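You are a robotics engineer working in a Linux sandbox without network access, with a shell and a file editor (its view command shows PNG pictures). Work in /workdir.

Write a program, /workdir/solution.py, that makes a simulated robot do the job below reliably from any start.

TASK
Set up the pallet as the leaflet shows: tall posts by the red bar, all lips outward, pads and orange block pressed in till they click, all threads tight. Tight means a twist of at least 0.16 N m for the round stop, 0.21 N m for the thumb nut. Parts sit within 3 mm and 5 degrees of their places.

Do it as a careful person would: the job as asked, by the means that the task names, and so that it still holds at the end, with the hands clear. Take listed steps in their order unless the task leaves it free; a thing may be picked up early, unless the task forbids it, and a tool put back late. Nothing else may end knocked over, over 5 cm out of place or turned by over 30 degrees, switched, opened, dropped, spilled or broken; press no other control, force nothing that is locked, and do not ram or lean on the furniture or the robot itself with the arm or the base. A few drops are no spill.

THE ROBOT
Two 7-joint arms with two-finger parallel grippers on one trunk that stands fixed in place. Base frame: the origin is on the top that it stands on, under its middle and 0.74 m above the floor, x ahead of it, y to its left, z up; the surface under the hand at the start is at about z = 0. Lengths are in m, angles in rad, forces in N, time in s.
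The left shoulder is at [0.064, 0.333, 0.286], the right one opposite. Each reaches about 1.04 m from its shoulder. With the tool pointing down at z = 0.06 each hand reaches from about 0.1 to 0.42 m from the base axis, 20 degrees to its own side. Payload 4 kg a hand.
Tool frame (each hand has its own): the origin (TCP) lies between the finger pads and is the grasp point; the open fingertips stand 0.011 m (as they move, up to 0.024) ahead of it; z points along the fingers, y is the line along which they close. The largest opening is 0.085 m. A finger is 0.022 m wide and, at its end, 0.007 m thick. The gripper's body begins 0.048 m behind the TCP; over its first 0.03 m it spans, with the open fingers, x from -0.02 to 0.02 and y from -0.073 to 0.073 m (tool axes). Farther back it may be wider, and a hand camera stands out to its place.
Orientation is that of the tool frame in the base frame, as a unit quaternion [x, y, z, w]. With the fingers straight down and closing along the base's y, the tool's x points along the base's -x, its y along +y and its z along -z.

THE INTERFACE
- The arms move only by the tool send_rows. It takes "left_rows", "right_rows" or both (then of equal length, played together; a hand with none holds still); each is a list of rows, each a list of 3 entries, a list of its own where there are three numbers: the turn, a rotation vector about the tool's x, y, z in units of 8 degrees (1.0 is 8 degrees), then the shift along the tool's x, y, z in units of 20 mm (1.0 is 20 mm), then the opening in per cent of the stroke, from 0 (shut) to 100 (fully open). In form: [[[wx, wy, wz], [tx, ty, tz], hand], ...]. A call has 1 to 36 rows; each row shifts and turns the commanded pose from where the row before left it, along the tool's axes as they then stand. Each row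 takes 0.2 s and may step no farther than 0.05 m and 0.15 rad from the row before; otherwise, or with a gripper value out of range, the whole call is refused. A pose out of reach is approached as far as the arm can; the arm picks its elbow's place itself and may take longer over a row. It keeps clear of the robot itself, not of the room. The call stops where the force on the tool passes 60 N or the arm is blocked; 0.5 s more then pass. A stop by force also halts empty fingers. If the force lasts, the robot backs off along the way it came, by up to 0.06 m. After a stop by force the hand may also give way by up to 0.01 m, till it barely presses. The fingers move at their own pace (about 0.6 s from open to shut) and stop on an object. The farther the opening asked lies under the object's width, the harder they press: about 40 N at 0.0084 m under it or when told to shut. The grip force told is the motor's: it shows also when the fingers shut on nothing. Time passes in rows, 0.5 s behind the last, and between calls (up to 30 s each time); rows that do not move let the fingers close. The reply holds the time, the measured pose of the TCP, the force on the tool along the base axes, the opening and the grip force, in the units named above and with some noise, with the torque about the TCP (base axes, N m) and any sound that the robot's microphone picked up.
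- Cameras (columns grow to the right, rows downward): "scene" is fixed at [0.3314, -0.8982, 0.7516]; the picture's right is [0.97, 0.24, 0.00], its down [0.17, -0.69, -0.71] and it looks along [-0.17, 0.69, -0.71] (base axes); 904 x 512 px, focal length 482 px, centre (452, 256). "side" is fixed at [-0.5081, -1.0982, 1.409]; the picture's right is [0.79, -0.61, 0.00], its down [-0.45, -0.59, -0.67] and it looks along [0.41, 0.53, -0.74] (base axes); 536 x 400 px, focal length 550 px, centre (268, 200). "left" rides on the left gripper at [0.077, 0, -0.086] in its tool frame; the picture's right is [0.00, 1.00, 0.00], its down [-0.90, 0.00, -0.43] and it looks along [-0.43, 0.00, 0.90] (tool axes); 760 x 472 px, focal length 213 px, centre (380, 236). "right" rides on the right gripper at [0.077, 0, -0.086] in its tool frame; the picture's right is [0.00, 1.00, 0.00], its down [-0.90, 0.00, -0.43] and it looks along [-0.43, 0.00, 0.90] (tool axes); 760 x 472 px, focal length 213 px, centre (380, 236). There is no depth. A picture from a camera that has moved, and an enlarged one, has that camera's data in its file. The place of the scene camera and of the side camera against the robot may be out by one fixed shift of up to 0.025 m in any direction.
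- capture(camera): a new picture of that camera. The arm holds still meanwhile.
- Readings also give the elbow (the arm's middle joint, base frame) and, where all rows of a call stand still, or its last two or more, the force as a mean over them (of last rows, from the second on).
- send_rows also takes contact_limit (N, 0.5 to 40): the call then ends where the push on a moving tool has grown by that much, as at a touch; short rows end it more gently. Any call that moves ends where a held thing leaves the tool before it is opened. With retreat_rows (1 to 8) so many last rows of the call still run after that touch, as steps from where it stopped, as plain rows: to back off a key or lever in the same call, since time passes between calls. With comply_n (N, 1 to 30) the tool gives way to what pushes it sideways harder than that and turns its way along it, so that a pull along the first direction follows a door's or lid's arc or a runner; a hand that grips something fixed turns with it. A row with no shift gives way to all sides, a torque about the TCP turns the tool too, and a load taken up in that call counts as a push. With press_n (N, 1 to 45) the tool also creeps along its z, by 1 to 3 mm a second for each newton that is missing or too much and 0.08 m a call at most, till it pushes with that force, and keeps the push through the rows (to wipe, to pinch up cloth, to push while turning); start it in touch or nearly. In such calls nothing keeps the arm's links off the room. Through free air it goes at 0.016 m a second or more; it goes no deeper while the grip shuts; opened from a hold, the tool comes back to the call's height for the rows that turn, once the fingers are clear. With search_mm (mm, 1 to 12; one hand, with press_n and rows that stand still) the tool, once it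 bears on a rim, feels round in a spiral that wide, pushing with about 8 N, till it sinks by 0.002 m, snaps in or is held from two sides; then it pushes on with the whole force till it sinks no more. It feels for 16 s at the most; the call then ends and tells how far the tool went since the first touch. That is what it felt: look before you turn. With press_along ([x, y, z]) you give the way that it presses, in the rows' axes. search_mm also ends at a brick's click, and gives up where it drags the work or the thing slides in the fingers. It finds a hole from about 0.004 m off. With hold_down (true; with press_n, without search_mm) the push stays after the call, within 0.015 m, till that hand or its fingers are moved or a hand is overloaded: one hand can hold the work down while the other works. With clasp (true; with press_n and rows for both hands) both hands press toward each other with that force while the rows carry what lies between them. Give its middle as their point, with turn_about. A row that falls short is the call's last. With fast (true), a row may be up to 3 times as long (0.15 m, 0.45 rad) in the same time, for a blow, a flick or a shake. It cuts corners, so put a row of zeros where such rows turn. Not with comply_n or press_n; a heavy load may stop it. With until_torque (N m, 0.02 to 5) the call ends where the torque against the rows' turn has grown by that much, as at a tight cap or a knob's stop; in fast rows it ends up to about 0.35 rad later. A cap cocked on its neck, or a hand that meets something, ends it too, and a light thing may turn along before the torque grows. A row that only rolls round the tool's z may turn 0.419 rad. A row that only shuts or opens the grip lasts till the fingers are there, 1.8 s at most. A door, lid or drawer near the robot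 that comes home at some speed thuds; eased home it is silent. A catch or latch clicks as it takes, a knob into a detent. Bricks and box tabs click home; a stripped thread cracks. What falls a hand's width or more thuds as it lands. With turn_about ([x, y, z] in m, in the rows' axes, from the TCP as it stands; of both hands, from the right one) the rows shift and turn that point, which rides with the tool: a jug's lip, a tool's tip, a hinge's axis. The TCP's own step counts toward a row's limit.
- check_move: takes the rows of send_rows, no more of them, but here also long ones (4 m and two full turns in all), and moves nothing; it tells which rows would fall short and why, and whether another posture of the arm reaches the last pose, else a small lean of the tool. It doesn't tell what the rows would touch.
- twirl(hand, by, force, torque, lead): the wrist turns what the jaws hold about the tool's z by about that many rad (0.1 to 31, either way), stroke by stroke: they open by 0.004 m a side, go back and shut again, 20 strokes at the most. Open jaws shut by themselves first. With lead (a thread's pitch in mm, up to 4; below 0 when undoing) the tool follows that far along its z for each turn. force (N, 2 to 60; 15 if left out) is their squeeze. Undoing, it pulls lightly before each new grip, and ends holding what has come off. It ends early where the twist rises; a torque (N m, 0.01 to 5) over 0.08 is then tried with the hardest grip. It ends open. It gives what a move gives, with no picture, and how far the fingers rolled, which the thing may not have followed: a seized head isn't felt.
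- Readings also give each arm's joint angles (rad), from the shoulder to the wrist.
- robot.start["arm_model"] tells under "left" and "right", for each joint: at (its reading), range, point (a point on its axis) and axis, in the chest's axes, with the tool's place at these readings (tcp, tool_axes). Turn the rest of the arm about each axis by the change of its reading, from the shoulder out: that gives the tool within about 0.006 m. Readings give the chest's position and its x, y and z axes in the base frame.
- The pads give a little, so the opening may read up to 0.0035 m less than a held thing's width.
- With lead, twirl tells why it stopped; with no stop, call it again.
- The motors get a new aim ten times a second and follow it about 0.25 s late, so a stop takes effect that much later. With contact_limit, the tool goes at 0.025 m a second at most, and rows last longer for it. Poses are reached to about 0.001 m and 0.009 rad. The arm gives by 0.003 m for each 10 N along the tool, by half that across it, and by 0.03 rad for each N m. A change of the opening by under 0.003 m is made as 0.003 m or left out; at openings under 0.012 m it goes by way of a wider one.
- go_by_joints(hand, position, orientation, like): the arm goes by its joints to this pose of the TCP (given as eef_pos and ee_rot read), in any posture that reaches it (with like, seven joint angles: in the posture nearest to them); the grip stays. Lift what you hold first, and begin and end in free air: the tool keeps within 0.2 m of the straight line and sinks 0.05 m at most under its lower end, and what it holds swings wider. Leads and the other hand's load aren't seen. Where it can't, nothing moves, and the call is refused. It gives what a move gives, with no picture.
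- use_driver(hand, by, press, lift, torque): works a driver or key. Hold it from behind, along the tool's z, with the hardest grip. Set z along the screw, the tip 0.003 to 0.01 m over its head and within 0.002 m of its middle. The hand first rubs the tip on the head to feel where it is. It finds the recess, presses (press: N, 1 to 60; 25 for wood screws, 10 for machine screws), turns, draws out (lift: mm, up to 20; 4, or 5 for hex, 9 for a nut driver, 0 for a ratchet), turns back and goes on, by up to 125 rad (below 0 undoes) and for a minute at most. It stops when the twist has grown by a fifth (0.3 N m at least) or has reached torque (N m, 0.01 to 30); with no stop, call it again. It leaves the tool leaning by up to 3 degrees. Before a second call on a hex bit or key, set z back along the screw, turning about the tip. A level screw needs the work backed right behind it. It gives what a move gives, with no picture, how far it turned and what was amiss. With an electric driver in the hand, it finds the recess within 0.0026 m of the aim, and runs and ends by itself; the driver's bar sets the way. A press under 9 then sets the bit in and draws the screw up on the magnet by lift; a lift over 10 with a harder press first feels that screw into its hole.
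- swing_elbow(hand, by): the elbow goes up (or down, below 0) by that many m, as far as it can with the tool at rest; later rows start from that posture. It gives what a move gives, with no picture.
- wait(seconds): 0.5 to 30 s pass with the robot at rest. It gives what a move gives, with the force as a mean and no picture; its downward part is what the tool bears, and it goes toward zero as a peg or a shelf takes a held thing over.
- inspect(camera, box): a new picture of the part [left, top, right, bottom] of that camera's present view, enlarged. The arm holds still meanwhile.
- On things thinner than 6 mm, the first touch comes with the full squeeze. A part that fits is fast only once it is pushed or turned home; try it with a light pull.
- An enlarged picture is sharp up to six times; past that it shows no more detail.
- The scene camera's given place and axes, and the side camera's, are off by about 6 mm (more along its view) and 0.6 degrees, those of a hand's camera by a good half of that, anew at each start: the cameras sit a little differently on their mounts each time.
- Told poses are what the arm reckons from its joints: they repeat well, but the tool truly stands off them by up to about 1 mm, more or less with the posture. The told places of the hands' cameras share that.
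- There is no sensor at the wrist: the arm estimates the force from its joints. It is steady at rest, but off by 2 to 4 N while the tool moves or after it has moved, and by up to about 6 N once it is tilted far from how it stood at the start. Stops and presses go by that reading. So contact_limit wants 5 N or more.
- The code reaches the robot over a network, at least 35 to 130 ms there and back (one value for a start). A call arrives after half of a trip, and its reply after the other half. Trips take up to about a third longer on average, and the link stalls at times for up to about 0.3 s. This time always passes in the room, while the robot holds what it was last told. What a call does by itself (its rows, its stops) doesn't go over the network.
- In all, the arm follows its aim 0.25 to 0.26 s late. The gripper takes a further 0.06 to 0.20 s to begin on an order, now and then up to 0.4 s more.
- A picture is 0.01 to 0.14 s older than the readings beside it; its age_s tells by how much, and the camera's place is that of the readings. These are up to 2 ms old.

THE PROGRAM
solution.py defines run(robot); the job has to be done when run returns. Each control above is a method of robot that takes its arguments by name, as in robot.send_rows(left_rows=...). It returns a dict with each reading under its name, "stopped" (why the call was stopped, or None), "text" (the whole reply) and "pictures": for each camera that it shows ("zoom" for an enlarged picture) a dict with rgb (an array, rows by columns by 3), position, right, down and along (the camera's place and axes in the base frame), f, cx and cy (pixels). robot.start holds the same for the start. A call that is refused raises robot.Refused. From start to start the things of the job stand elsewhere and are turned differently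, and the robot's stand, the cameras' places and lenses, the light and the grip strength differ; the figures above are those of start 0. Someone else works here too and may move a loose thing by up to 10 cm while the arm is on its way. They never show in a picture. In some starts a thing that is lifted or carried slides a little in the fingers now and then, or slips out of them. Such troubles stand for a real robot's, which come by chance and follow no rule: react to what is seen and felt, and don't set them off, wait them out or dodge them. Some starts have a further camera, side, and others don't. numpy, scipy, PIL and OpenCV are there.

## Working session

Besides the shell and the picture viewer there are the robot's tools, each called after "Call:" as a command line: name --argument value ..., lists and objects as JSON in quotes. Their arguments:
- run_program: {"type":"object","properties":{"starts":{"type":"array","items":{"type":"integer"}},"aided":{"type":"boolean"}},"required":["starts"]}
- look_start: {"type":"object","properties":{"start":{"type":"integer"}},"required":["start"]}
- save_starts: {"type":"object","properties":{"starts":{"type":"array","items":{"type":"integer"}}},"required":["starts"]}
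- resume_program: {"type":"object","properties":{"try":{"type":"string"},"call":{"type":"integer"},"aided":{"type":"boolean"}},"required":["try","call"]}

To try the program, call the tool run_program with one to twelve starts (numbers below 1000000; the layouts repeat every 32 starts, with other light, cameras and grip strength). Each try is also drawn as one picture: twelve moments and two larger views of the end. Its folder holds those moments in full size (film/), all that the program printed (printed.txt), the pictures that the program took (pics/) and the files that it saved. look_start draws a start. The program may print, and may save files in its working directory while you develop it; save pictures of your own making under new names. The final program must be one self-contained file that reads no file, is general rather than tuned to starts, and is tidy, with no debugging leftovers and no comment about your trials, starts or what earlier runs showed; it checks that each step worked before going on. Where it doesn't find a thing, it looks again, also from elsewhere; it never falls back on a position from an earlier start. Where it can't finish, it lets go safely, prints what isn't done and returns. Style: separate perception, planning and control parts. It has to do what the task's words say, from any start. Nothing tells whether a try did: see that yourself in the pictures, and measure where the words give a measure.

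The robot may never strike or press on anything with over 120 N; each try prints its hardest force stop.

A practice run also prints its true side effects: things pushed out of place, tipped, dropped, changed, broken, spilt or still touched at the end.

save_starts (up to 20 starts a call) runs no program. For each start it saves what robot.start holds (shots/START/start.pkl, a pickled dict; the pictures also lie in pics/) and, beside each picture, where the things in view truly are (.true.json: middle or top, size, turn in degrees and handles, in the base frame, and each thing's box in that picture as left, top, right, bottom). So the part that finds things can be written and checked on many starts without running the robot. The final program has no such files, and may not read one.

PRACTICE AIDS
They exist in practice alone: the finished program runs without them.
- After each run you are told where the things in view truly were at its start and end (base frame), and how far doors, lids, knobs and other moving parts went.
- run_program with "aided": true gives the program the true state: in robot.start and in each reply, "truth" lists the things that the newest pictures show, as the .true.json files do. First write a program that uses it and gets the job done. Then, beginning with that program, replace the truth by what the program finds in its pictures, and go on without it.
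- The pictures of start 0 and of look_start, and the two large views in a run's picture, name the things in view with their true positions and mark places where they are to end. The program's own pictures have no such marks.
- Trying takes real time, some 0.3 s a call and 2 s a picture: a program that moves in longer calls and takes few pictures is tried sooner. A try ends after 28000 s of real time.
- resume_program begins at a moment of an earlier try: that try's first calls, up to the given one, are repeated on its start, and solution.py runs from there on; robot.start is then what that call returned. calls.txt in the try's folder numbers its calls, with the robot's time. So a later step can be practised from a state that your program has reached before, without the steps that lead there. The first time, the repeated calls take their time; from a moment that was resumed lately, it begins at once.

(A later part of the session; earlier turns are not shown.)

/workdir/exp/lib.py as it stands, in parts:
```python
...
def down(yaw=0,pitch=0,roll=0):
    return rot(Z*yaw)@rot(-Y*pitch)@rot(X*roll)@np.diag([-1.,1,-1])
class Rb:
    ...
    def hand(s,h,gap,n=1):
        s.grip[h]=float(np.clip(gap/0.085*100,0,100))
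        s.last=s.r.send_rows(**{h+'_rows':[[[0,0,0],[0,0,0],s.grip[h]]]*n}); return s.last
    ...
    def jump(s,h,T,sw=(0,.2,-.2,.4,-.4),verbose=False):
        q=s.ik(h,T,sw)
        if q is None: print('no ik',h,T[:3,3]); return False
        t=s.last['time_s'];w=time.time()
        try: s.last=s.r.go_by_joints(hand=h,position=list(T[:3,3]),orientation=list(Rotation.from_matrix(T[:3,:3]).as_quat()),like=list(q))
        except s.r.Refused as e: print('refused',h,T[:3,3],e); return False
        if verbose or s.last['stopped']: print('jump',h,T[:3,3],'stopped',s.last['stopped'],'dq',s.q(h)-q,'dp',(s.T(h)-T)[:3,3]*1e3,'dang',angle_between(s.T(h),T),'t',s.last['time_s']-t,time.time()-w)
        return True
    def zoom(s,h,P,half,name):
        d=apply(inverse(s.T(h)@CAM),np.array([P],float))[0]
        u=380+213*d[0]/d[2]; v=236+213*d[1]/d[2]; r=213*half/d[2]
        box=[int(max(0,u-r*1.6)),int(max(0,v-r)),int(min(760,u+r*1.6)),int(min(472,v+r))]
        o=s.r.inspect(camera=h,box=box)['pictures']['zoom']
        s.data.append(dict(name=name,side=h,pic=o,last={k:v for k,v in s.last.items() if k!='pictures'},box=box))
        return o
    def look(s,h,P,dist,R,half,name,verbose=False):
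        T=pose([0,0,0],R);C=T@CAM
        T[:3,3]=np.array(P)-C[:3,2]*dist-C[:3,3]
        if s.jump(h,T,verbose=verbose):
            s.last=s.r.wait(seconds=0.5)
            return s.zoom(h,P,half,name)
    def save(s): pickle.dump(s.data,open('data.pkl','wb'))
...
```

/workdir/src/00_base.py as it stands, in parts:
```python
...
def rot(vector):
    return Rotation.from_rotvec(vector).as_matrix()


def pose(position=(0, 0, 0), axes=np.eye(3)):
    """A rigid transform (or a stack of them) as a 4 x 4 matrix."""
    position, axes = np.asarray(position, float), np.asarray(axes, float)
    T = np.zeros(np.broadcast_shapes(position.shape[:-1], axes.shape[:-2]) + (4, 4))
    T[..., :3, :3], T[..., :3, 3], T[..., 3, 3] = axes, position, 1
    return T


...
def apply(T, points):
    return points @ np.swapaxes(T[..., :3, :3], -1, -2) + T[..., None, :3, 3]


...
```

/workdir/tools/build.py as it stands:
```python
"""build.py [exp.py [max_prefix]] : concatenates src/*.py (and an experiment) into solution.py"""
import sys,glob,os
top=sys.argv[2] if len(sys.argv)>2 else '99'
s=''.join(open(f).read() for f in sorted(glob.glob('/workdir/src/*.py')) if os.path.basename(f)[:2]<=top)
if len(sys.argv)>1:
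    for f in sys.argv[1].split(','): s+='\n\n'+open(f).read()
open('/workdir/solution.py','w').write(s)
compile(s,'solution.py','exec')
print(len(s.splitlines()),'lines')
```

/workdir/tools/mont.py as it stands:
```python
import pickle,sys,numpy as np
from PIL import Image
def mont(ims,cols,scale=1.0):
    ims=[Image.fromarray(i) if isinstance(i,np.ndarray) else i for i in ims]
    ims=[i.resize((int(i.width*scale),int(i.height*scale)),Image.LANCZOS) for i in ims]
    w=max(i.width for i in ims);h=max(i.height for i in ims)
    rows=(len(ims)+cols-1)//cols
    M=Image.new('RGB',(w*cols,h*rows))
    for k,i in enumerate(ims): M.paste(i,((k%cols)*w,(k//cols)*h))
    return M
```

Call:
run_program --starts '[14]'

```text
start 14: the program ran to its end; ended at 251 s after 71 calls; force stops 0; side effects: none; picture: runs/005_start14/film.png
truly, at the start (base frame, m): pallet deck middle [0.29, 0.1, 0.03], turned -90.0 degrees; tall post middle [0.299, 0.54, 0.042], turned 148.0 degrees; tall post middle [0.436, 0.387, 0.017], turned 4.0 degrees; short post middle [0.137, 0.448, 0.019], turned 65.0 degrees; short post middle [0.165, 0.26, 0.019], turned -37.0 degrees; end bar middle [0.312, -0.151, 0.024], turned -94.0 degrees; rest pad middle [0.116, -0.016, 0.009], turned -149.0 degrees; rest pad middle [0.217, -0.192, 0.015], turned -94.0 degrees; rest pad middle [0.153, -0.255, 0.009], turned -82.0 degrees; rest pad middle [0.093, -0.193, 0.009], turned 45.0 degrees; data block middle [0.338, -0.417, 0.01], turned 29.0 degrees; round stop middle [0.404, -0.116, 0.018], turned 135.0 degrees; thumb nut middle [0.42, -0.257, 0.009], turned 44.0 degrees; thumb nut middle [0.213, -0.312, 0.022], turned -62.0 degrees; leaflet middle [0.546, 0.157,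 0.133], turned -92.0 degrees; bushes bin middle [0.663, -0.36, 0.363], turned -90.0 degrees
truly, at the end (base frame, m): pallet deck middle [0.29, 0.1, 0.03], turned -90.0 degrees; tall post middle [0.299, 0.54, 0.042], turned 148.0 degrees; tall post middle [0.436, 0.387, 0.017], turned 4.0 degrees; short post middle [0.137, 0.448, 0.019], turned 65.0 degrees; short post middle [0.165, 0.26, 0.019], turned -37.0 degrees; end bar middle [0.312, -0.151, 0.024], turned -94.0 degrees; rest pad middle [0.116, -0.016, 0.009], turned -149.0 degrees; rest pad middle [0.217, -0.192, 0.015], turned -94.0 degrees; rest pad middle [0.153, -0.255, 0.009], turned -82.0 degrees; rest pad middle [0.093, -0.193, 0.009], turned 45.0 degrees; data block middle [0.338, -0.417, 0.01], turned 29.0 degrees; round stop middle [0.404, -0.116, 0.018], turned 135.0 degrees; thumb nut middle [0.42, -0.257, 0.009], turned 44.0 degrees; thumb nut middle [0.213, -0.312, 0.022], turned -62.0 degrees; pad board middle [0.278, -0.221, 0.007], turned -94.0 degrees; dowels bin middle [0.663, 0.56, 0.363], turned -90.0 degrees
0319 -0.2985] dang 0.004639514322450957 t 3.700000000000017 0.6123619079589844
jump left [0.241  0.0495 0.2037] stopped None dq [-0.017  -0.0008 -0.0152  0.0007  0.0021  0.0008  0.0006] dp [ 0.404   0.6565 -0.0506] dang 0.0023365008213858053 t 9.0 1.4516911506652832
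jump left [0.241  0.1505 0.2037] stopped None dq [-0.1454  0.0692 -0.0852  0.0024 -0.0889  0.0318  0.1139] dp [ 0.404  -0.2565 -0.1506] dang 0.002930583055779759 t 11.699999999999989 1.9999916553497314
jump left [0.312  0.0196 0.198 ] stopped None dq [-0.0156 -0.0027 -0.0315  0.0052  0.013  -0.004  -0.0169] dp [-0.6583  0.0729  0.1223] dang 0.00473253378322047 t 15.0 2.6657068729400635
jump left [0.312  0.1804 0.198 ] stopped None dq [ 0.0297 -0.0007  0.0317 -0.0003 -0.0055  0.0051  0.0093] dp [-0.0583 -0.3729 -0.2777] dang 0.005231959411069688 t 16.100000000000023 2.869025468826294
no ik left [0.2505 0.1362 0.1576]
jump right [ 0.4 -0.3  0.3] stopped None dq [ 0.0139  0.0016  0.0193 -0.0005 -0.0047  0.0013  0.0039] dp [ 0.1 -0.3 -0.5] dang 0.004343009399600462 t 5.900000000000006 1.287102460861206
rows 0 [ 0.108  0.213  0.023  1.998 -0.002  0.93  -2.62 ] [ 0.0092 -0.      0.0049  0.0009  0.0029 -0.0016 -0.0002] [ 0.4  0.3 -0.2]
rows 0 [ 0.106  0.408  0.033  2.15  -0.031  0.585 -2.594] [ 0.0062 -0.002   0.0121  0.003  -0.0158  0.0002  0.0155] [-0.8 -0.1  0.1]
rows 0 [ 0.052  0.105 -0.328  2.197 -0.297  0.656 -2.098] [-0.0326 -0.0001 -0.0422 -0.0008  0.0169 -0.0068 -0.0214] [-0.2  0.8  0.2]
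jump right [ 0.4 -0.3  0.3] stopped None dq [-0.0011  0.0028  0.0013 -0.0018 -0.0024  0.0021  0.0046] dp [0.3 0.3 0.2] dang 0.0030259269594432405 t 5.700000000000017 1.1086509227752686
rows 0.6 [ 1.098  0.494  1.426  2.028 -0.552  1.107 -1.962] [ 0.0027  0.0088  0.0117  0.0025 -0.0086  0.0072  0.0131] [-1.1 -0.1 -0.8]
rows 0.6 [ 0.881  0.653  1.161  2.166 -0.815  0.871 -1.759] [ 0.0029  0.0111  0.0138 -0.007  -0.006   0.0164 -0.0002] [ 1.4 -0.4  0.6]
rows 0.6 [ 1.47   0.152  1.262  2.243 -0.585  0.757 -1.751] [ 0.0123 -0.0171 -0.0076  0.0098  0.0192 -0.0246 -0.0235] [-1.2  0.4  0. ]
no ik right [ 0.4 -0.3  0.3]
rows -0.6 [ 1.077  0.471  1.382  2.023 -0.525  1.093 -2.   ] [ 0.0444  0.0781  0.123  -0.0012 -0.0874  0.0576  0.1047] [-0.2 -0.5 -0.6]
rows -0.6 [ 0.864  0.627  1.121  2.173 -0.792  0.84  -1.778] [ 0.0034  0.0045  0.009   0.0004 -0.0073  0.0071  0.0081] [0.3 0.  0.2]
rows -0.6 [ 1.363  0.136  1.136  2.234 -0.557  0.75  -1.778] [-0.0466 -0.0151 -0.0662  0.0015  0.021  -0.0157 -0.0181] [-0.4  0.6  0. ]
```

```bash
cd /workdir; cat $(ls -d runs/* | tail -1)/printed.txt | cut -c1-700
```

```text
jump left [0.35 0.45 0.35] stopped None dq [-0.1309  0.0047 -0.1332 -0.0067  0.003   0.0035 -0.0008] dp [0.1 0.1 0.2] dang 0.004343009399600462 t 2.9 0.629169225692749
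time_s: 2.9
left_eef_pos: [0.3501, 0.4501, 0.3502]
left_ee_rot: [-0.294, 0.956, 0.001, -0.001]
left_force: [0.7, 1.0, -0.2]
left_wrist_torque: [-0.14, 0.17, -0.09]
left_finger_gap: 0.0853
left_finger_force: 0.0
left_joint angles: [-0.525, 0.012, -0.131, 1.707, 0.003, 1.424, 2.937]
left_elbow: [0.0608, 0.3371, 0.7071]
right_eef_pos: [0.4316, -0.1583, 0.324]
right_ee_rot: [0.0, 1.0, 0.0, 0.0]
right_force: [0.0, 0.0, -0.1]
right_wrist_torque: [0.0, -0.02, 0.01]
right_finger_gap: 0.0853
right_finger_force: 0.1
right_joint angles: [-0.169, 0.349, -0.846, 1.503, 0.264, 1.408, 2.452]
right_elbow: [0.1959, -0.361, 0.6831]
chest position: [-0.0001, 0.0001, 0.2858]
chest axes: [[1.0, 0.0, 0.0], [0.0, 1.0, 0.0], [0.0, 0.0, 1.0]]
jump right [ 0.35 -0.3   0.35] stopped None dq [-0.1359  0.0584 -0.0626  0.0009 -0.0589  0.02    0.0837] dp [ 0.3  0.4 -0.1] dang 0.0030259269594432405 t 14.299999999999999 2.594904899597168
{'stopped': None, 'text': 'right hand would fall short: row 7, 8, 9 (row 7: joint 4 at its end (1 is at the shoulder); short by 0.024 m and 0.0 rad; no clear posture reaches the last pose from here; it does with the tool turned by [-0.297, 0.436, 0.0] rad about the base axes)', 'right hand would fall short': 'row 7, 8, 9 (row 7: joint 4 at its end (1 is at the shoulder); short by 0.024 m and 0.0 rad; no clear posture reaches the last pose from here; it does with the tool turned by [-0.297, 0.436, 0.0] rad about the base axes)', 'pictures': {}}
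{'stopped': None, 'text': 'every row is in reach', 'every row is in reach': '', 'pictures': {}}
jump right [0.3196 0.1    0.2147] stopped None dq [-0.0184  0.0018 -0.0373 -0.0022  0.0231 -0.0049 -0.0189] dp [ 0.3732  0.     -0.1985] dang 0.004059096349290715 t 14.100000000000001 2.4495608806610107
jump right [0.2197 0.1    0.2037] stopped None dq [ 0.0203 -0.0028  0.0277  0.0024 -0.0108 -0.0029  0.0107] dp [0.0367 0.3    0.4494] dang 0.0044809785096697665 t 2.3000000000000043 0.4130117893218994
jump right [0.289  0.0856 0.2165] stopped None dq [ 0.0269  0.0017  0.0487 -0.006  -0.027   0.0067  0.0232] dp [0.6186 0.1643 0.3427] dang 0.003934860078189951 t 13.899999999999999 2.2955493927001953
jump right [0.289  0.1144 0.2165] stopped None dq [-0.0183  0.0004 -0.031   0.0013  0.0245 -0.0041 -0.0225] dp [-0.2814 -0.5643 -0.3573] dang 0.004693693408121924 t 10.699999999999996 1.807847261428833
jump right [0.2604 0.1012 0.2147] stopped None dq [ 0.0186 -0.      0.0256  0.0001 -0.0112 -0.0018  0.0087] dp [ 0.2012 -0.2319 -0.0985] dang 0.0018951979702420108 t 7.800000000000004 1.2817392349243164
jump right [0.241  0.0495 0.2037] stopped None dq [-0.0465  0.0024 -0.0634 -0.0006  0.0315 -0.0018 -0.0337] dp [ 0.304  -0.0435 -0.6506] dang 0.004027229677783077 t 13.700000000000003 2.2927956581115723
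jump right [0.241  0.1505 0.2037] stopped None dq [ 0.0042 -0.0044  0.0048  0.0062 -0.0006 -0.007   0.0002] dp [-0.496  -0.1565  0.0494] dang 0.004929500399342763 t 5.699999999999989 0.9595198631286621
jump right [0.312  0.0196 0.198 ] stopped None dq [-0.0497  0.0021 -0.0726 -0.0023  0.032  -0.022  -0.0307] dp [ 0.1417  0.1729 -0.3777] dang 0.003242862321849739 t 6.099999999999994 1.0681676864624023
no ik right [0.312  0.1804 0.198 ]
jump right [0.2505 0.1362 0.1576] stopped None dq [ 0.0207  0.0013  0.0377 -0.003  -0.0252 -0.0027  0.0218] dp [-0.3931  0.0111  0.0497] dang 0.007420051104330279 t 15.900000000000006 2.909282684326172
jump left [0.3196 0.1    0.2147] stopped None dq [ 0.002   0.      0.0062  0.0014 -0.0053 -0.0008  0.0023] dp [-0.2268 -0.1    -0.2985] dang 0.0030979266641725013 t 3.3999999999999915 0.801912784576416
jump left [0.2197 0.1    0.2037] stopped None dq [-0.0996  0.005  -0.1083 -0.0063  0.011   0.0049 -0.0179] dp [-0.2633 -0.2    -0.1506] dang 0.006002908672276133 t 2.8000000000000114 0.5129706859588623
jump left [0.289  0.0856 0.2165] stopped None dq [-0.0185  0.0003 -0.0227 -0.0022  0.0082  0.0001 -0.0113] dp [ 0.0186  0.0643 -0.0573] dang 0.003265267755552355 t 3.4000000000000057 0.5668966770172119
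jump left [0.289  0.1144 0.2165] stopped None dq [ 0.026  -0.0011  0.0337 -0.0011 -0.01    0.0006  0.0121] dp [-0.0814 -0.0643  0.3427] dang 0.002462483245104165 t 11.399999999999977 1.845738172531128
jump left [0.2604 0.1012 0.2147] stopped None dq [-0.1342 -0.0001 -0.1316 -0.001  -0.0014 -0.0038  0.0058] dp [-0.4988 -0.0319 -0.2985] dang 0.004639514322450957 t 3.700000000000017 0.6123619079589844
jump left [0.241  0.0495 0.2037] stopped None dq [-0.017  -0.0008 -0.0152  0.0007  0.0021  0.0008  0.0006] dp [ 0.404   0.6565 -0.0506] dang 0.0023365008213858053 t 9.0 1.4516911506652832
jump left [0.241  0.1505 0.2037] stopped None dq [-0.1454  0.0692 -0.0852  0.0024 -0.0889  0.0318  0.1139] dp [ 0.404  -0.2565 -0.1506] dang 0.002930583055779759 t 11.699999999999989 1.9999916553497314
jump left [0.312  0.0196 0.198 ] stopped None dq [-0.0156 -0.0027 -0.0315  0.0052  0.013  -0.004  -0.0169] dp [-0.6583  0.0729  0.1223] dang 0.00473253378322047 t 15.0 2.6657068729400635
jump left [0.312  0.1804 0.198 ] stopped None dq [ 0.0297 -0.0007  0.0317 -0.0003 -0.0055  0.0051  0.0093] dp [-0.0583 -0.3729 -0.2777] dang 0.005231959411069688 t 16.100000000000023 2.869025468826294
no ik left [0.2505 0.1362 0.1576]
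jump right [ 0.4 -0.3  0.3] stopped None dq [ 0.0139  0.0016  0.0193 -0.0005 -0.0047  0.0013  0.0039] dp [ 0.1 -0.3 -0.5] dang 0.004343009399600462 t 5.900000000000006 1.287102460861206
rows 0 [ 0.108  0.213  0.023  1.998 -0.002  0.93  -2.62 ] [ 0.0092 -0.      0.0049  0.0009  0.0029 -0.0016 -0.0002] [ 0.4  0.3 -0.2]
rows 0 [ 0.106  0.408  0.033  2.15  -0.031  0.585 -2.594] [ 0.0062 -0.002   0.0121  0.003  -0.0158  0.0002  0.0155] [-0.8 -0.1  0.1]
rows 0 [ 0.052  0.105 -0.328  2.197 -0.297  0.656 -2.098] [-0.0326 -0.0001 -0.0422 -0.0008  0.0169 -0.0068 -0.0214] [-0.2  0.8  0.2]
jump right [ 0.4 -0.3  0.3] stopped None dq [-0.0011  0.0028  0.0013 -0.0018 -0.0024  0.0021  0.0046] dp [0.3 0.3 0.2] dang 0.0030259269594432405 t 5.700000000000017 1.1086509227752686
rows 0.6 [ 1.098  0.494  1.426  2.028 -0.552  1.107 -1.962] [ 0.0027  0.0088  0.0117  0.0025 -0.0086  0.0072  0.0131] [-1.1 -0.1 -0.8]
rows 0.6 [ 0.881  0.653  1.161  2.166 -0.815  0.871 -1.759] [ 0.0029  0.0111  0.0138 -0.007  -0.006   0.0164 -0.0002] [ 1.4 -0.4  0.6]
rows 0.6 [ 1.47   0.152  1.262  2.243 -0.585  0.757 -1.751] [ 0.0123 -0.0171 -0.0076  0.0098  0.0192 -0.0246 -0.0235] [-1.2  0.4  0. ]
no ik right [ 0.4 -0.3  0.3]
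rows -0.6 [ 1.077  0.471  1.382  2.023 -0.525  1.093 -2.   ] [ 0.0444  0.0781  0.123  -0.0012 -0.0874  0.0576  0.1047] [-0.2 -0.5 -0.6]
rows -0.6 [ 0.864  0.627  1.121  2.173 -0.792  0.84  -1.778] [ 0.0034  0.0045  0.009   0.0004 -0.0073  0.0071  0.0081] [0.3 0.  0.2]
rows -0.6 [ 1.363  0.136  1.136  2.234 -0.557  0.75  -1.778] [-0.0466 -0.0151 -0.0662  0.0015  0.021  -0.0157 -0.0181] [-0.4  0.6  0. ]
```

```bash
cd /workdir; cat > exp/e2.py <<'E'
def run(robot):
    b=Rb(robot)
    b.jump('left',pose([0.35,0.45,0.35],down(0.6)))
    b.jump('right',pose([0.35,-0.3,0.35],down(0.6)))
    D=[0.29,0.1,0.025]
    def orbit(h,P,dist,half,name,views):
        for yaw,pitch,roll in views: b.look(h,P,dist,down(yaw,pitch,roll),half,name)
    V=((0,0.1,0),(0.8,0.1,0),(1.5,-0.2,0),(2.4,-0.5,0),(-0.8,0.1,0),(-1.5,-0.2,0),(0,-0.43,0.45),(0,-0.43,-0.45))
    orbit('right',D,0.3,0.13,'deck',V)
    orbit('right',[0.29,0.228,0.04],0.22,0.05,'studs',((1.5,0.3,0),(0.6,0.3,0),(0,0.3,0)))
    orbit('right',[0.29,-0.02,0.03],0.2,0.04,'stud',((1.5,0.3,0),(0,0.4,0)))
    W=((0,0.1,0),(0.9,0.25,0),(1.8,0.1,0),(-0.9,0.1,0),(-1.8,0.1,0))
    orbit('right',[0.312,-0.151,0.024],0.24,0.06,'bar',W)
    orbit('right',[0.404,-0.116,0.018],0.22,0.04,'stop',W)
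    orbit('right',[0.42,-0.257,0.009],0.2,0.025,'nut',W)
    orbit('right',[0.338,-0.417,0.01],0.2,0.03,'block',W[2:]+((0,-0.4,0),))
    orbit('right',[0.278,-0.221,0.014],0.35,0.13,'board',((1.8,-0.1,0),(-1.8,-0.1,0),(3.1,-0.1,0)))
    orbit('right',[0.153,-0.255,0.009],0.22,0.02,'pad',((3.1,0.2,0),(2.2,0.3,0),(-2.2,0.3,0),(-1.5,0.3,0)))
    b.jump('right',pose([0.35,-0.3,0.35],down(0.6)))
    orbit('left',D,0.3,0.13,'deck',V)
    b.jump('left',pose([0.35,0.45,0.3],down(0.6)))
    orbit('left',[0.436,0.387,0.017],0.24,0.05,'tall_lying',((-1.8,0.1,0),(-0.9,0.1,0),(0,0,0),(0.9,0.1,0),(-2.7,0,0)))
    orbit('left',[0.299,0.54,0.042],0.26,0.05,'tall',((-1.8,0.3,0),(-0.9,0.1,0),(0,0.1,0),(-2.7,0.3,0),(2.7,0.3,0)))
    orbit('left',[0.137,0.448,0.019],0.26,0.05,'short',((3.1,0.1,0),(-2.3,0.2,0),(-1.6,0.2,0)))
    b.jump('left',pose([0.35,0.45,0.35],down(0.6)))
    orbit('left',[0.295,0.37,0.018],0.35,0.12,'holder',((3.1,0.0,0),(-2.3,0.0,0),(-1.5,0,0)))
    # the right gripper, seen by the left camera
    b.jump('left',pose([0.3,0.33,0.33],down(-1.5,1.0)))
    for gap in (0.085,0.03):
      b.hand('right',gap)
      for yaw in (0.1,1.67):
        b.jump('right',pose([0.3,-0.2,0.15],down(yaw)))
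        b.look('left',[0.3,-0.2,0.28],0.5,down(-np.pi/2,1.12),0.18,'gripper')
    b.zoom('left',[0.0,0,0.1],0.15,'pole')
    b.save()
E
python3 tools/build.py exp/lib.py,exp/e2.py
```

```text
231 lines
```

Call:
run_program --starts '[14]'

```text
start 14: the program ran to its end; ended at 602 s after 199 calls; force stops 0; side effects: none; picture: runs/006_start14/film.png
truly, at the start (base frame, m): pallet deck middle [0.29, 0.1, 0.03], turned -90.0 degrees; tall post middle [0.299, 0.54, 0.042], turned 148.0 degrees; tall post middle [0.436, 0.387, 0.017], turned 4.0 degrees; short post middle [0.137, 0.448, 0.019], turned 65.0 degrees; short post middle [0.165, 0.26, 0.019], turned -37.0 degrees; end bar middle [0.312, -0.151, 0.024], turned -94.0 degrees; rest pad middle [0.116, -0.016, 0.009], turned -149.0 degrees; rest pad middle [0.217, -0.192, 0.015], turned -94.0 degrees; rest pad middle [0.153, -0.255, 0.009], turned -82.0 degrees; rest pad middle [0.093, -0.193, 0.009], turned 45.0 degrees; data block middle [0.338, -0.417, 0.01], turned 29.0 degrees; round stop middle [0.404, -0.116, 0.018], turned 135.0 degrees; thumb nut middle [0.42, -0.257, 0.009], turned 44.0 degrees; thumb nut middle [0.213, -0.312, 0.022], turned -62.0 degrees; leaflet middle [0.546, 0.157, 0.133], turned -92.0 degrees; bushes bin middle [0.663, -0.36, 0.363], turned -90.0 degrees
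truly, at the end (base frame, m): pallet deck middle [0.29, 0.1, 0.03], turned -90.0 degrees; tall post middle [0.299, 0.54, 0.042], turned 148.0 degrees; tall post middle [0.436, 0.387, 0.017], turned 4.0 degrees; short post middle [0.137, 0.448, 0.019], turned 65.0 degrees; short post middle [0.165, 0.26, 0.019], turned -37.0 degrees; end bar middle [0.312, -0.151, 0.024], turned -94.0 degrees; rest pad middle [0.116, -0.016, 0.009], turned -149.0 degrees; rest pad middle [0.217, -0.192, 0.015], turned -94.0 degrees; rest pad middle [0.153, -0.255, 0.009], turned -82.0 degrees; rest pad middle [0.093, -0.193, 0.009], turned 45.0 degrees; data block middle [0.338, -0.417, 0.01], turned 29.0 degrees; round stop middle [0.404, -0.116, 0.018], turned 135.0 degrees; thumb nut middle [0.42, -0.257, 0.009], turned 44.0 degrees; thumb nut middle [0.213, -0.312, 0.022], turned -62.0 degrees; pad board middle [0.278, -0.221, 0.007], turned -94.0 degrees; leaflet middle [0.546, 0.157, 0.133], turned -92.0 degrees
no ik right [0.312  0.1804 0.198 ]
no ik right [ 0.2761 -0.1963  0.1441]
no ik right [ 0.1927 -0.2567  0.1158]
no ik right [ 0.1825 -0.2956  0.1113]
no ik left [0.2584 0.1289 0.2122]
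```

```bash
cd /workdir; python3 -c "
import sys; sys.path.insert(0,'tools')
from mont import *; import glob
D=pickle.load(open(sorted(glob.glob('runs/*'))[-1]+'/data.pkl','rb'))
print([(i,d['name']) for i,d in enumerate(D)])
mont([d['pic']['rgb'] for d in D if d['name'] in('gripper','pole')],2).save('view/a.png')
mont([d['pic']['rgb'] for d in D if d['name'] not in('gripper','pole','deck')],7,0.35).save('view/b.png')
"
```

```text
[(0, 'deck'), (1, 'deck'), (2, 'deck'), (3, 'deck'), (4, 'deck'), (5, 'deck'), (6, 'deck'), (7, 'studs'), (8, 'studs'), (9, 'studs'), (10, 'stud'), (11, 'stud'), (12, 'bar'), (13, 'bar'), (14, 'bar'), (15, 'bar'), (16, 'stop'), (17, 'stop'), (18, 'stop'), (19, 'stop'), (20, 'stop'), (21, 'nut'), (22, 'nut'), (23, 'nut'), (24, 'nut'), (25, 'nut'), (26, 'block'), (27, 'block'), (28, 'block'), (29, 'block'), (30, 'board'), (31, 'board'), (32, 'board'), (33, 'pad'), (34, 'pad'), (35, 'deck'), (36, 'deck'), (37, 'deck'), (38, 'deck'), (39, 'deck'), (40, 'deck'), (41, 'deck'), (42, 'tall_lying'), (43, 'tall_lying'), (44, 'tall_lying'), (45, 'tall_lying'), (46, 'tall_lying'), (47, 'tall'), (48, 'tall'), (49, 'tall'), (50, 'tall'), (51, 'tall'), (52, 'short'), (53, 'short'), (54, 'short'), (55, 'holder'), (56, 'holder'), (57, 'holder'), (58, 'gripper'), (59, 'gripper'), (60, 'gripper'), (61, 'gripper'), (62, 'pole')]
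```

View /workdir/view/a.png

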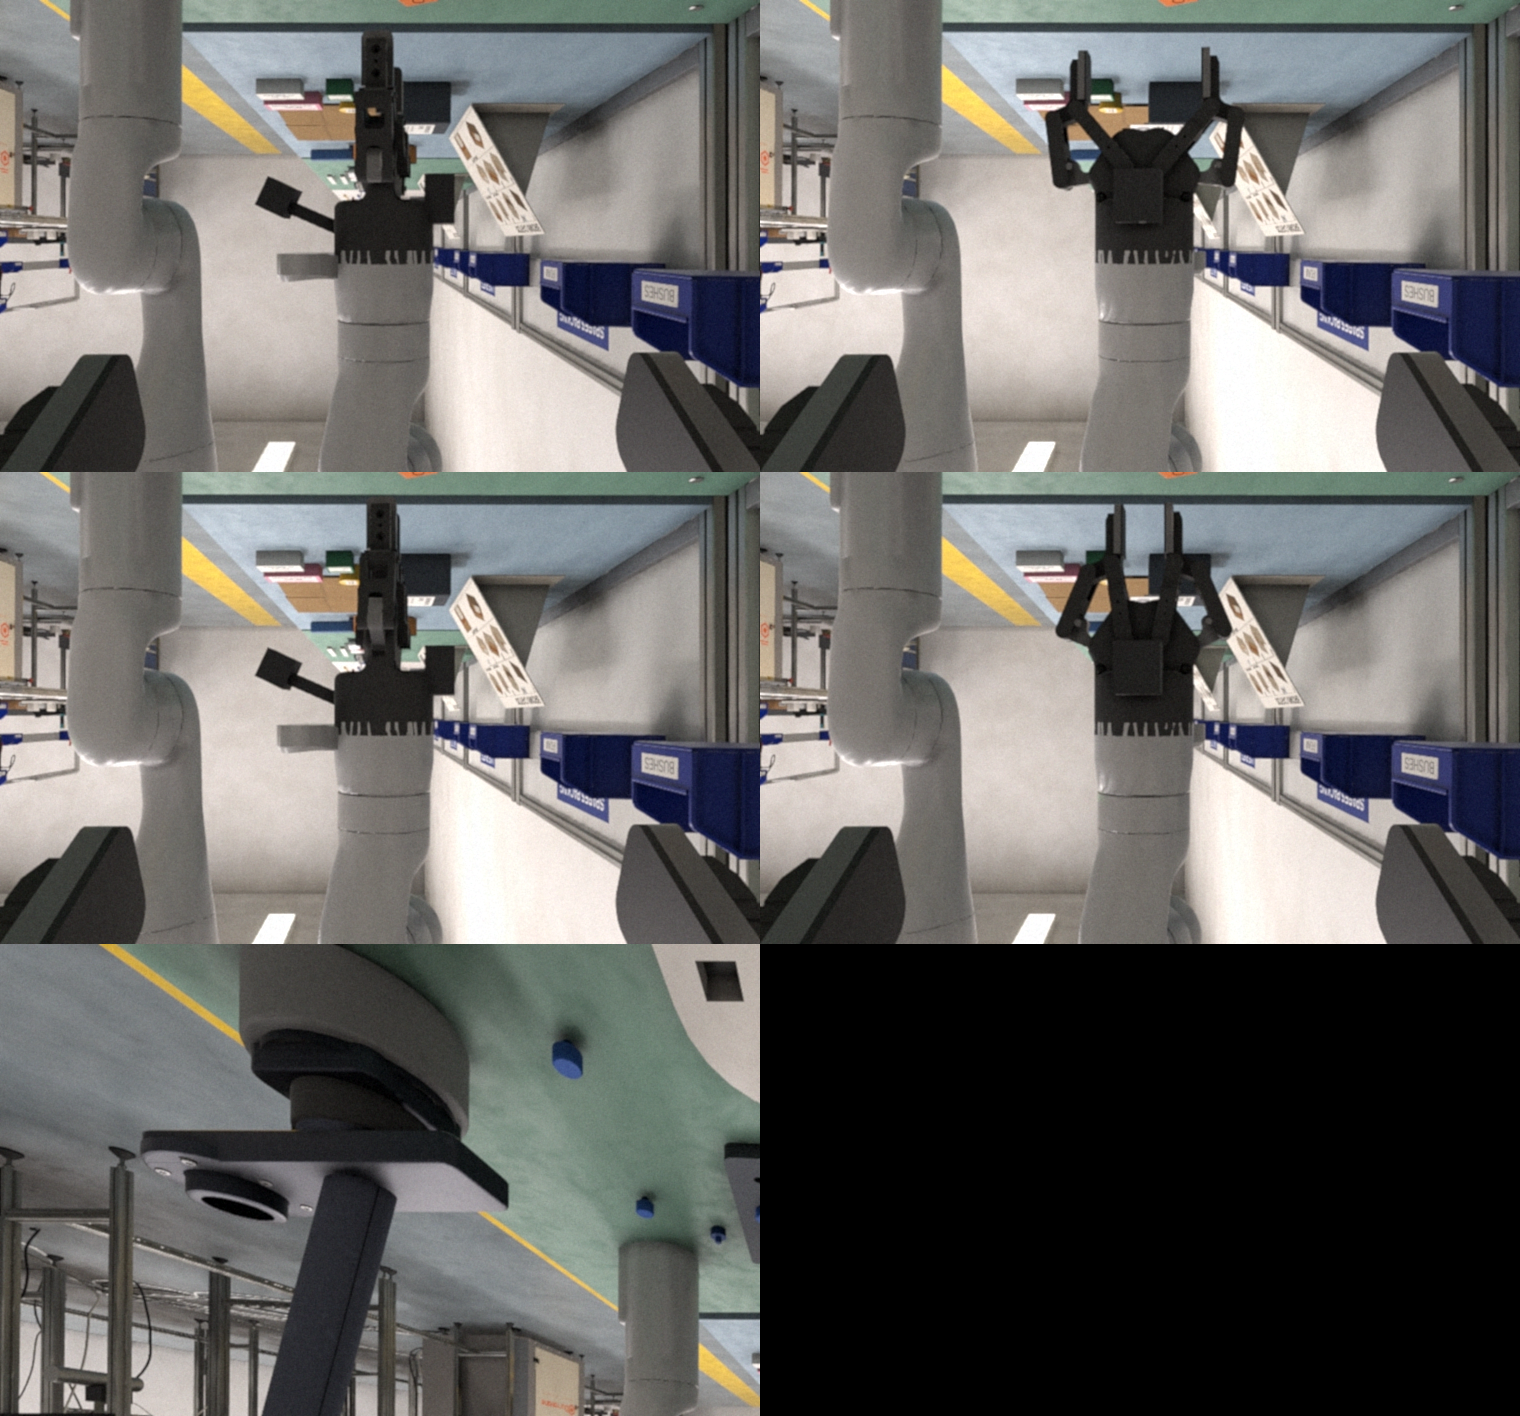

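View /workdir/view/b.png

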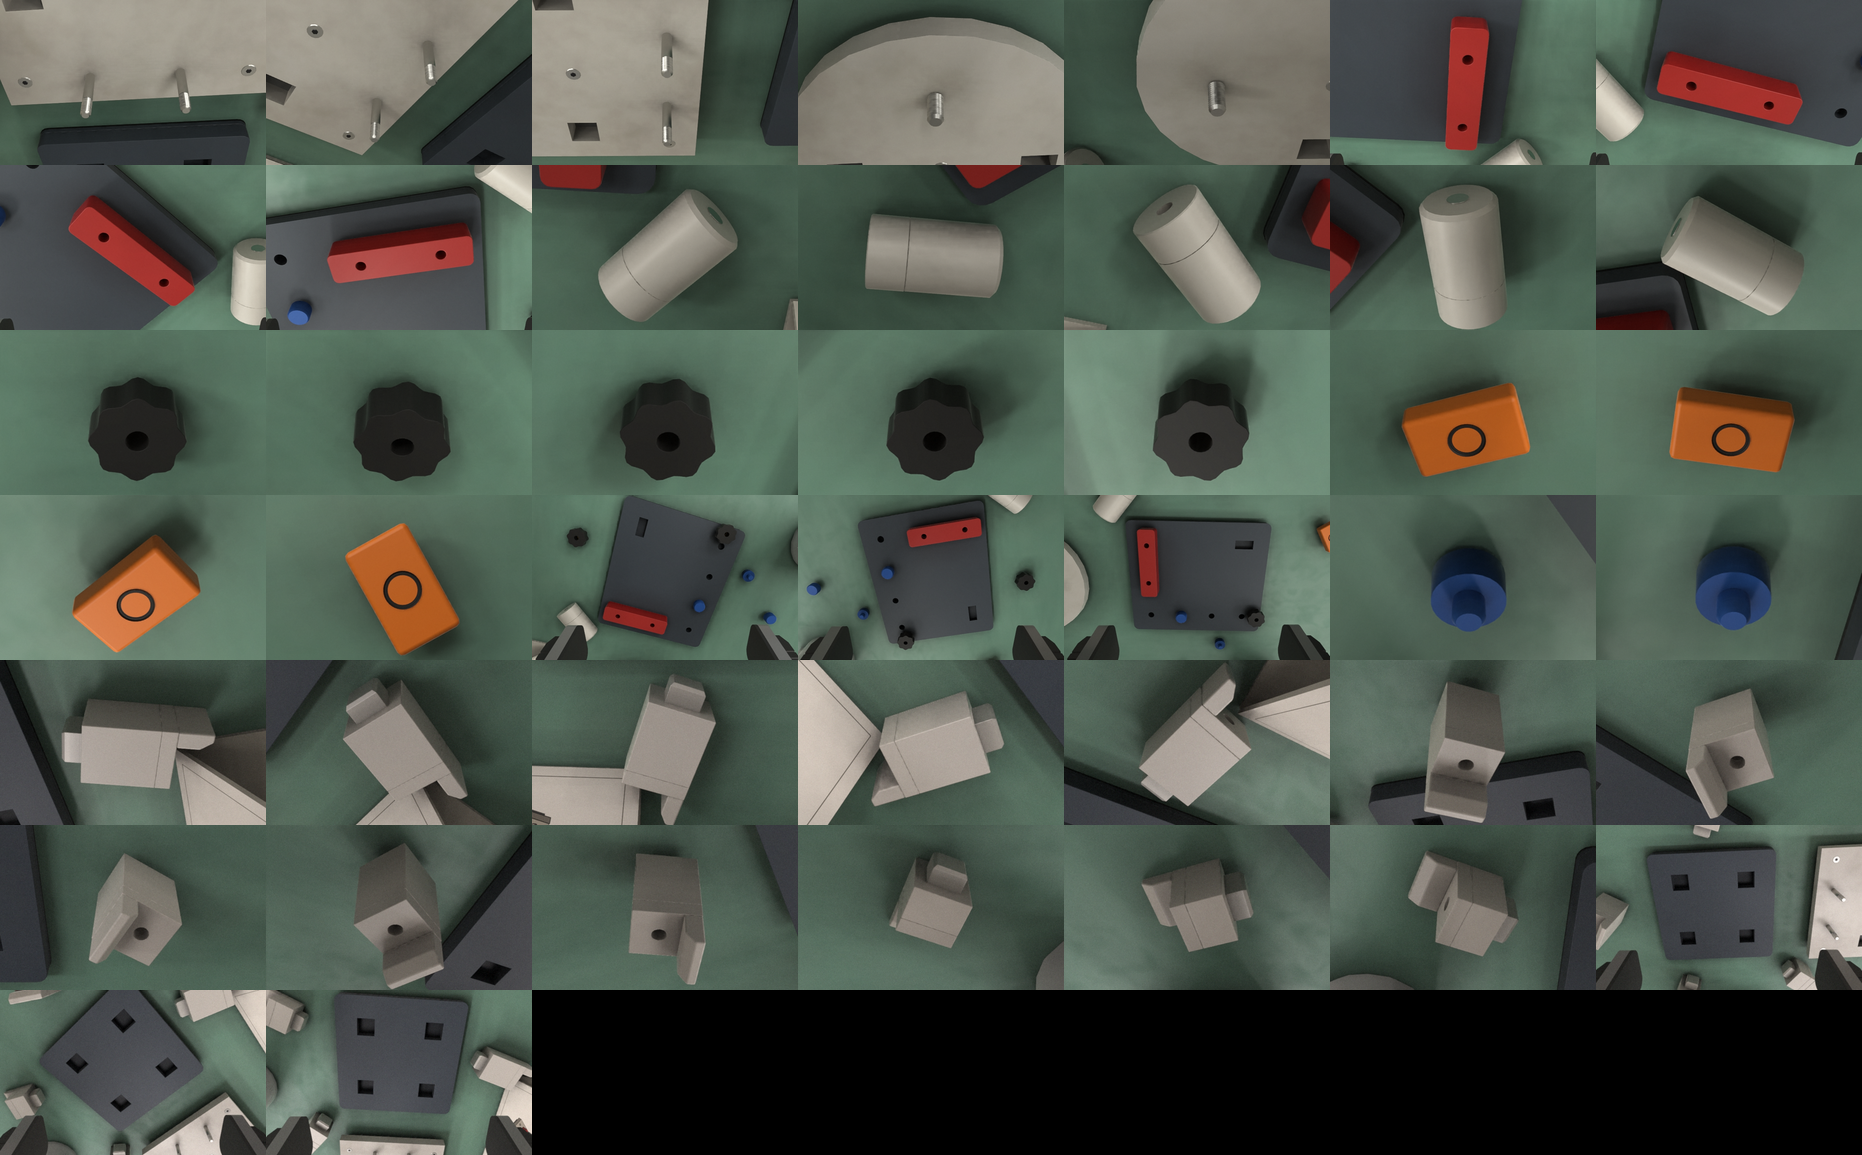

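```bash
cd /workdir; cat > /tmp/t.py <<'E'
exec(open('src/00_base.py').read())
import pickle,sys
sys.path.insert(0,'tools'); from mont import *
D=pickle.load(open('runs/006_start14/data.pkl','rb'))
def rect(pic,T,w,h,res=0.00025,grid=0.01):
    xs=np.arange(-w,w,res)+res/2;ys=np.arange(h,-h,-res)-res/2
    Xg,Yg=np.meshgrid(xs,ys)
    P=apply(T,np.stack([Xg,Yg,0*Xg],-1).reshape(-1,3)).reshape(Xg.shape+(3,))-pic['position']
    d=P@pic['along']
    u=pic['cx']+pic['f']*(P@pic['right'])/d;v=pic['cy']+pic['f']*(P@pic['down'])/d
    im=cv2.remap(pic['rgb'],(u-.5).astype('f4'),(v-.5).astype('f4'),cv2.INTER_CUBIC)
    return im
def grid(im,w,h,res,g=0.01):
    im=im.copy()
    for x in np.arange(-round(w/g)*g,w,g):
        c=int(round((x+w)/res)); 
        if 0<=c<im.shape[1]: im[::5,c]=255; cv2.putText(im,f'{x*1000:.0f}',(c,10),0,0.35,(255,255,0))
    for y in np.arange(-round(h/g)*g,h,g):
        r=int(round((h-y)/res)); 
        if 0<=r<im.shape[0]: im[r,::5]=255; cv2.putText(im,f'{y*1000:.0f}',(0,r),0,0.35,(255,255,0))
    return im
if __name__=='__main__':
    a=grid(rect(D[2]['pic'],pose([0.29,0.1,0.025],rot(-Z*np.pi/2)),0.16,0.095),0.16,0.095,0.00025)
    b=grid(rect(D[32]['pic'],pose([0.278,-0.221,0.014],rot(np.radians(-94)*Z)),0.12,0.1,0.0004),0.12,0.1,0.0004,0.02)
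    c=grid(rect(D[57]['pic'],pose([0.295,0.37,0.018],rot(np.radians(-90)*Z)),0.12,0.1,0.0004),0.12,0.1,0.0004,0.02)
    mont([a,np.hstack([b,c])],1).crop((0,0,1280,1260)).save('view/a.png')
E
cp /tmp/t.py tools/rect.py; python3 /tmp/t.py
```

```text
(no output)
```

View /workdir/view/a.png

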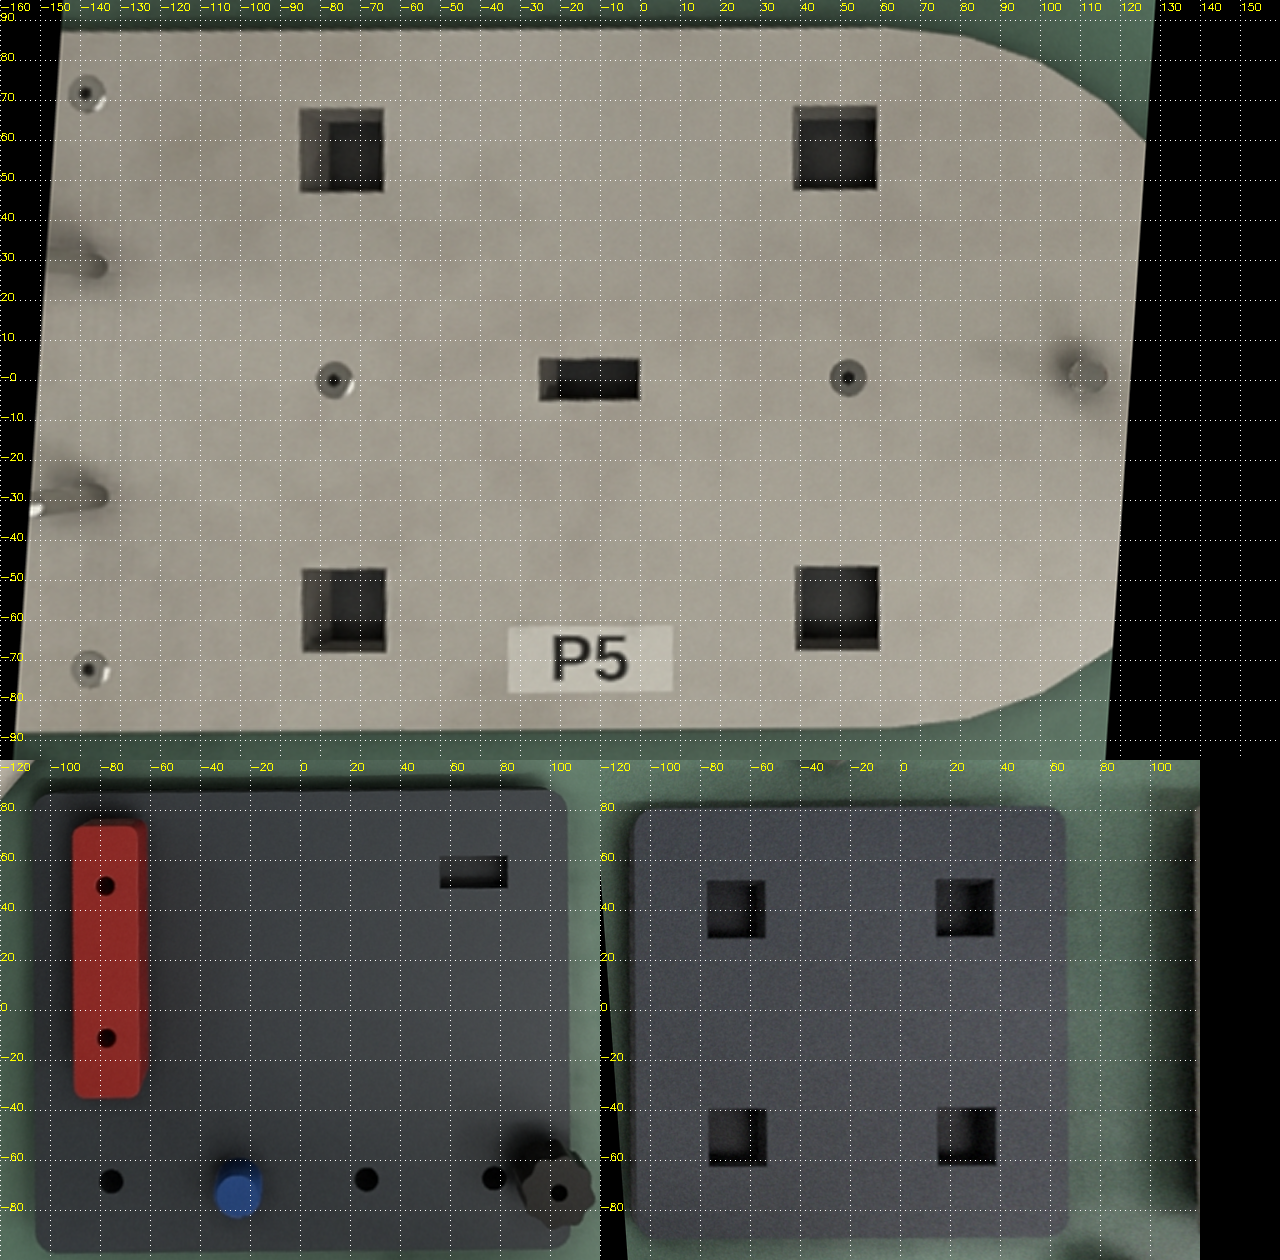

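```bash
cd /workdir; cat > /tmp/t.py <<'E'
import pickle,json,numpy as np,cv2,collections
np.set_printoptions(precision=2,suppress=True)
S=collections.defaultdict(list)
def feat(rgb):
    l=np.log(rgb.astype('f4')+8)
    return np.stack([l[...,1]-(l[...,0]+l[...,2])/2,l[...,0]-l[...,2],l.mean(-1)],-1)
for s in range(32):
    d=pickle.load(open(f'shots/{s}/start.pkl','rb'))
    for c in ('left','right','scene'):
        p=d['pictures'][c]; F=feat(cv2.GaussianBlur(p['rgb'],(0,0),0.7))
        g=(F[...,0]>0.17)&(abs(F[...,1])<0.45)&(F[...,2]>3.5)
        ref=np.median(F[g],0); S['benchabs'].append(ref)
        S['bench_lo'].append(np.percentile(F[g],3,axis=0)-ref);S['bench_hi'].append(np.percentile(F[g],97,axis=0)-ref)
        for t in json.load(open(f'shots/{s}/pics/000_{c}.true.json'))['things']:
            P=np.array(t['centre'])
            offs={'thumb nut':[0.008,0,0.008],'data block':[0.009,0,0.008],'pallet deck':[0.03,0.02,0],'pad board':[0,0.02,0.007]}.get(t['name'],[0,0,0.003])
            P=P+offs-p['position']; z=P@p['along']
            u=int(p['cx']+p['f']*P@p['right']/z);v=int(p['cy']+p['f']*P@p['down']/z)
            if c=='scene':
                b=t['box'];u=(b[0]+b[2])//2;v=(b[1]+b[3])//2
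            if 0<=u<F.shape[1] and 0<=v<F.shape[0]: S[t['name']].append(F[v,u]-ref)
for k,v in S.items():
    v=np.array(v); print(k,len(v),*[np.percentile(v,q,axis=0) for q in (5,25,50,75,95)])
E
python3 /tmp/t.py
```

```text
Traceback (most recent call last):
  File "/tmp/t.py", line 20, in <module>
    b=t['box'];u=(b[0]+b[2])//2;v=(b[1]+b[3])//2
      ~^^^^^^^
KeyError: 'box'
```

```bash
cd /workdir; sed -i "s/if c=='scene':/if c=='scene' and 'box' in t:/" /tmp/t.py; python3 /tmp/t.py
```

```text
benchabs 96 [ 0.18 -0.16  4.44] [ 0.19 -0.12  4.53] [ 0.2  -0.06  4.6 ] [ 0.2  -0.03  4.72] [0.22 0.06 4.85]
bench_lo 96 [-0.04 -0.03 -0.57] [-0.03 -0.03 -0.44] [-0.02 -0.03 -0.36] [-0.02 -0.02 -0.32] [-0.01 -0.02 -0.26]
bench_hi 96 [0.01 0.02 0.14] [0.02 0.03 0.17] [0.02 0.03 0.2 ] [0.02 0.03 0.26] [0.02 0.04 0.31]
pallet deck 79 [-0.19  0.16 -0.51] [-0.18  0.18  0.43] [-0.18  0.19  0.52] [-0.18  0.2   0.57] [-0.17  0.22  0.71]
tall post 139 [-0.19  0.17 -0.05] [-0.18  0.19  0.22] [-0.17  0.19  0.34] [-0.17  0.2   0.43] [-0.16  0.22  0.54]
short post 85 [-0.19  0.14 -0.52] [-0.18  0.19 -0.09] [-0.18  0.2   0.19] [-0.17  0.22  0.36] [-0.15  0.27  0.51]
end bar 88 [-0.76  0.73 -0.79] [-0.72  1.09 -0.45] [-0.69  1.24 -0.39] [-0.63  1.32 -0.22] [-0.48  1.4   0.14]
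rest pad 230 [-0.27 -1.05 -0.87] [-0.24 -0.99 -0.38] [-0.22 -0.94 -0.23] [-0.2  -0.82 -0.11] [-0.18 -0.65  0.14]
data block 78 [-0.23  0.88 -0.4 ] [-0.17  1.15 -0.21] [-0.13  1.4  -0.08] [-0.1   1.52  0.09] [-0.04  1.76  0.28]
round stop 69 [-0.19  0.17  0.31] [-0.18  0.18  0.44] [-0.18  0.19  0.52] [-0.18  0.2   0.6 ] [-0.17  0.21  0.69]
thumb nut 140 [-0.2   0.05 -1.61] [-0.19  0.12 -1.04] [-0.18  0.15 -0.88] [-0.15  0.17 -0.68] [-0.07  0.25 -0.38]
leaflet 78 [-0.19  0.12 -0.71] [-0.18  0.17  0.28] [-0.18  0.2   0.51] [-0.17  0.21  0.57] [-0.15  0.29  0.7 ]
bushes bin 19 [-0.5  -1.75 -1.46] [-0.47 -1.48 -1.19] [-0.43 -1.03 -0.91] [-0.31 -0.17 -0.77] [-0.19  0.18  0.22]
pad board 12 [-0.21 -0.04 -0.76] [-0.21 -0.   -0.45] [-0.19 -0.   -0.29] [-0.19  0.02 -0.15] [-0.18  0.05 -0.04]
post holder 16 [-0.21 -0.06 -0.77] [-0.2  -0.04 -0.62] [-0.19 -0.03 -0.5 ] [-0.18 -0.02 -0.39] [-0.18  0.04 -0.12]
dowels bin 2 [-0.44 -1.   -1.09] [-0.39 -0.76 -1.08] [-0.32 -0.47 -1.08] [-0.25 -0.17 -1.07] [-0.2   0.06 -1.07]
```

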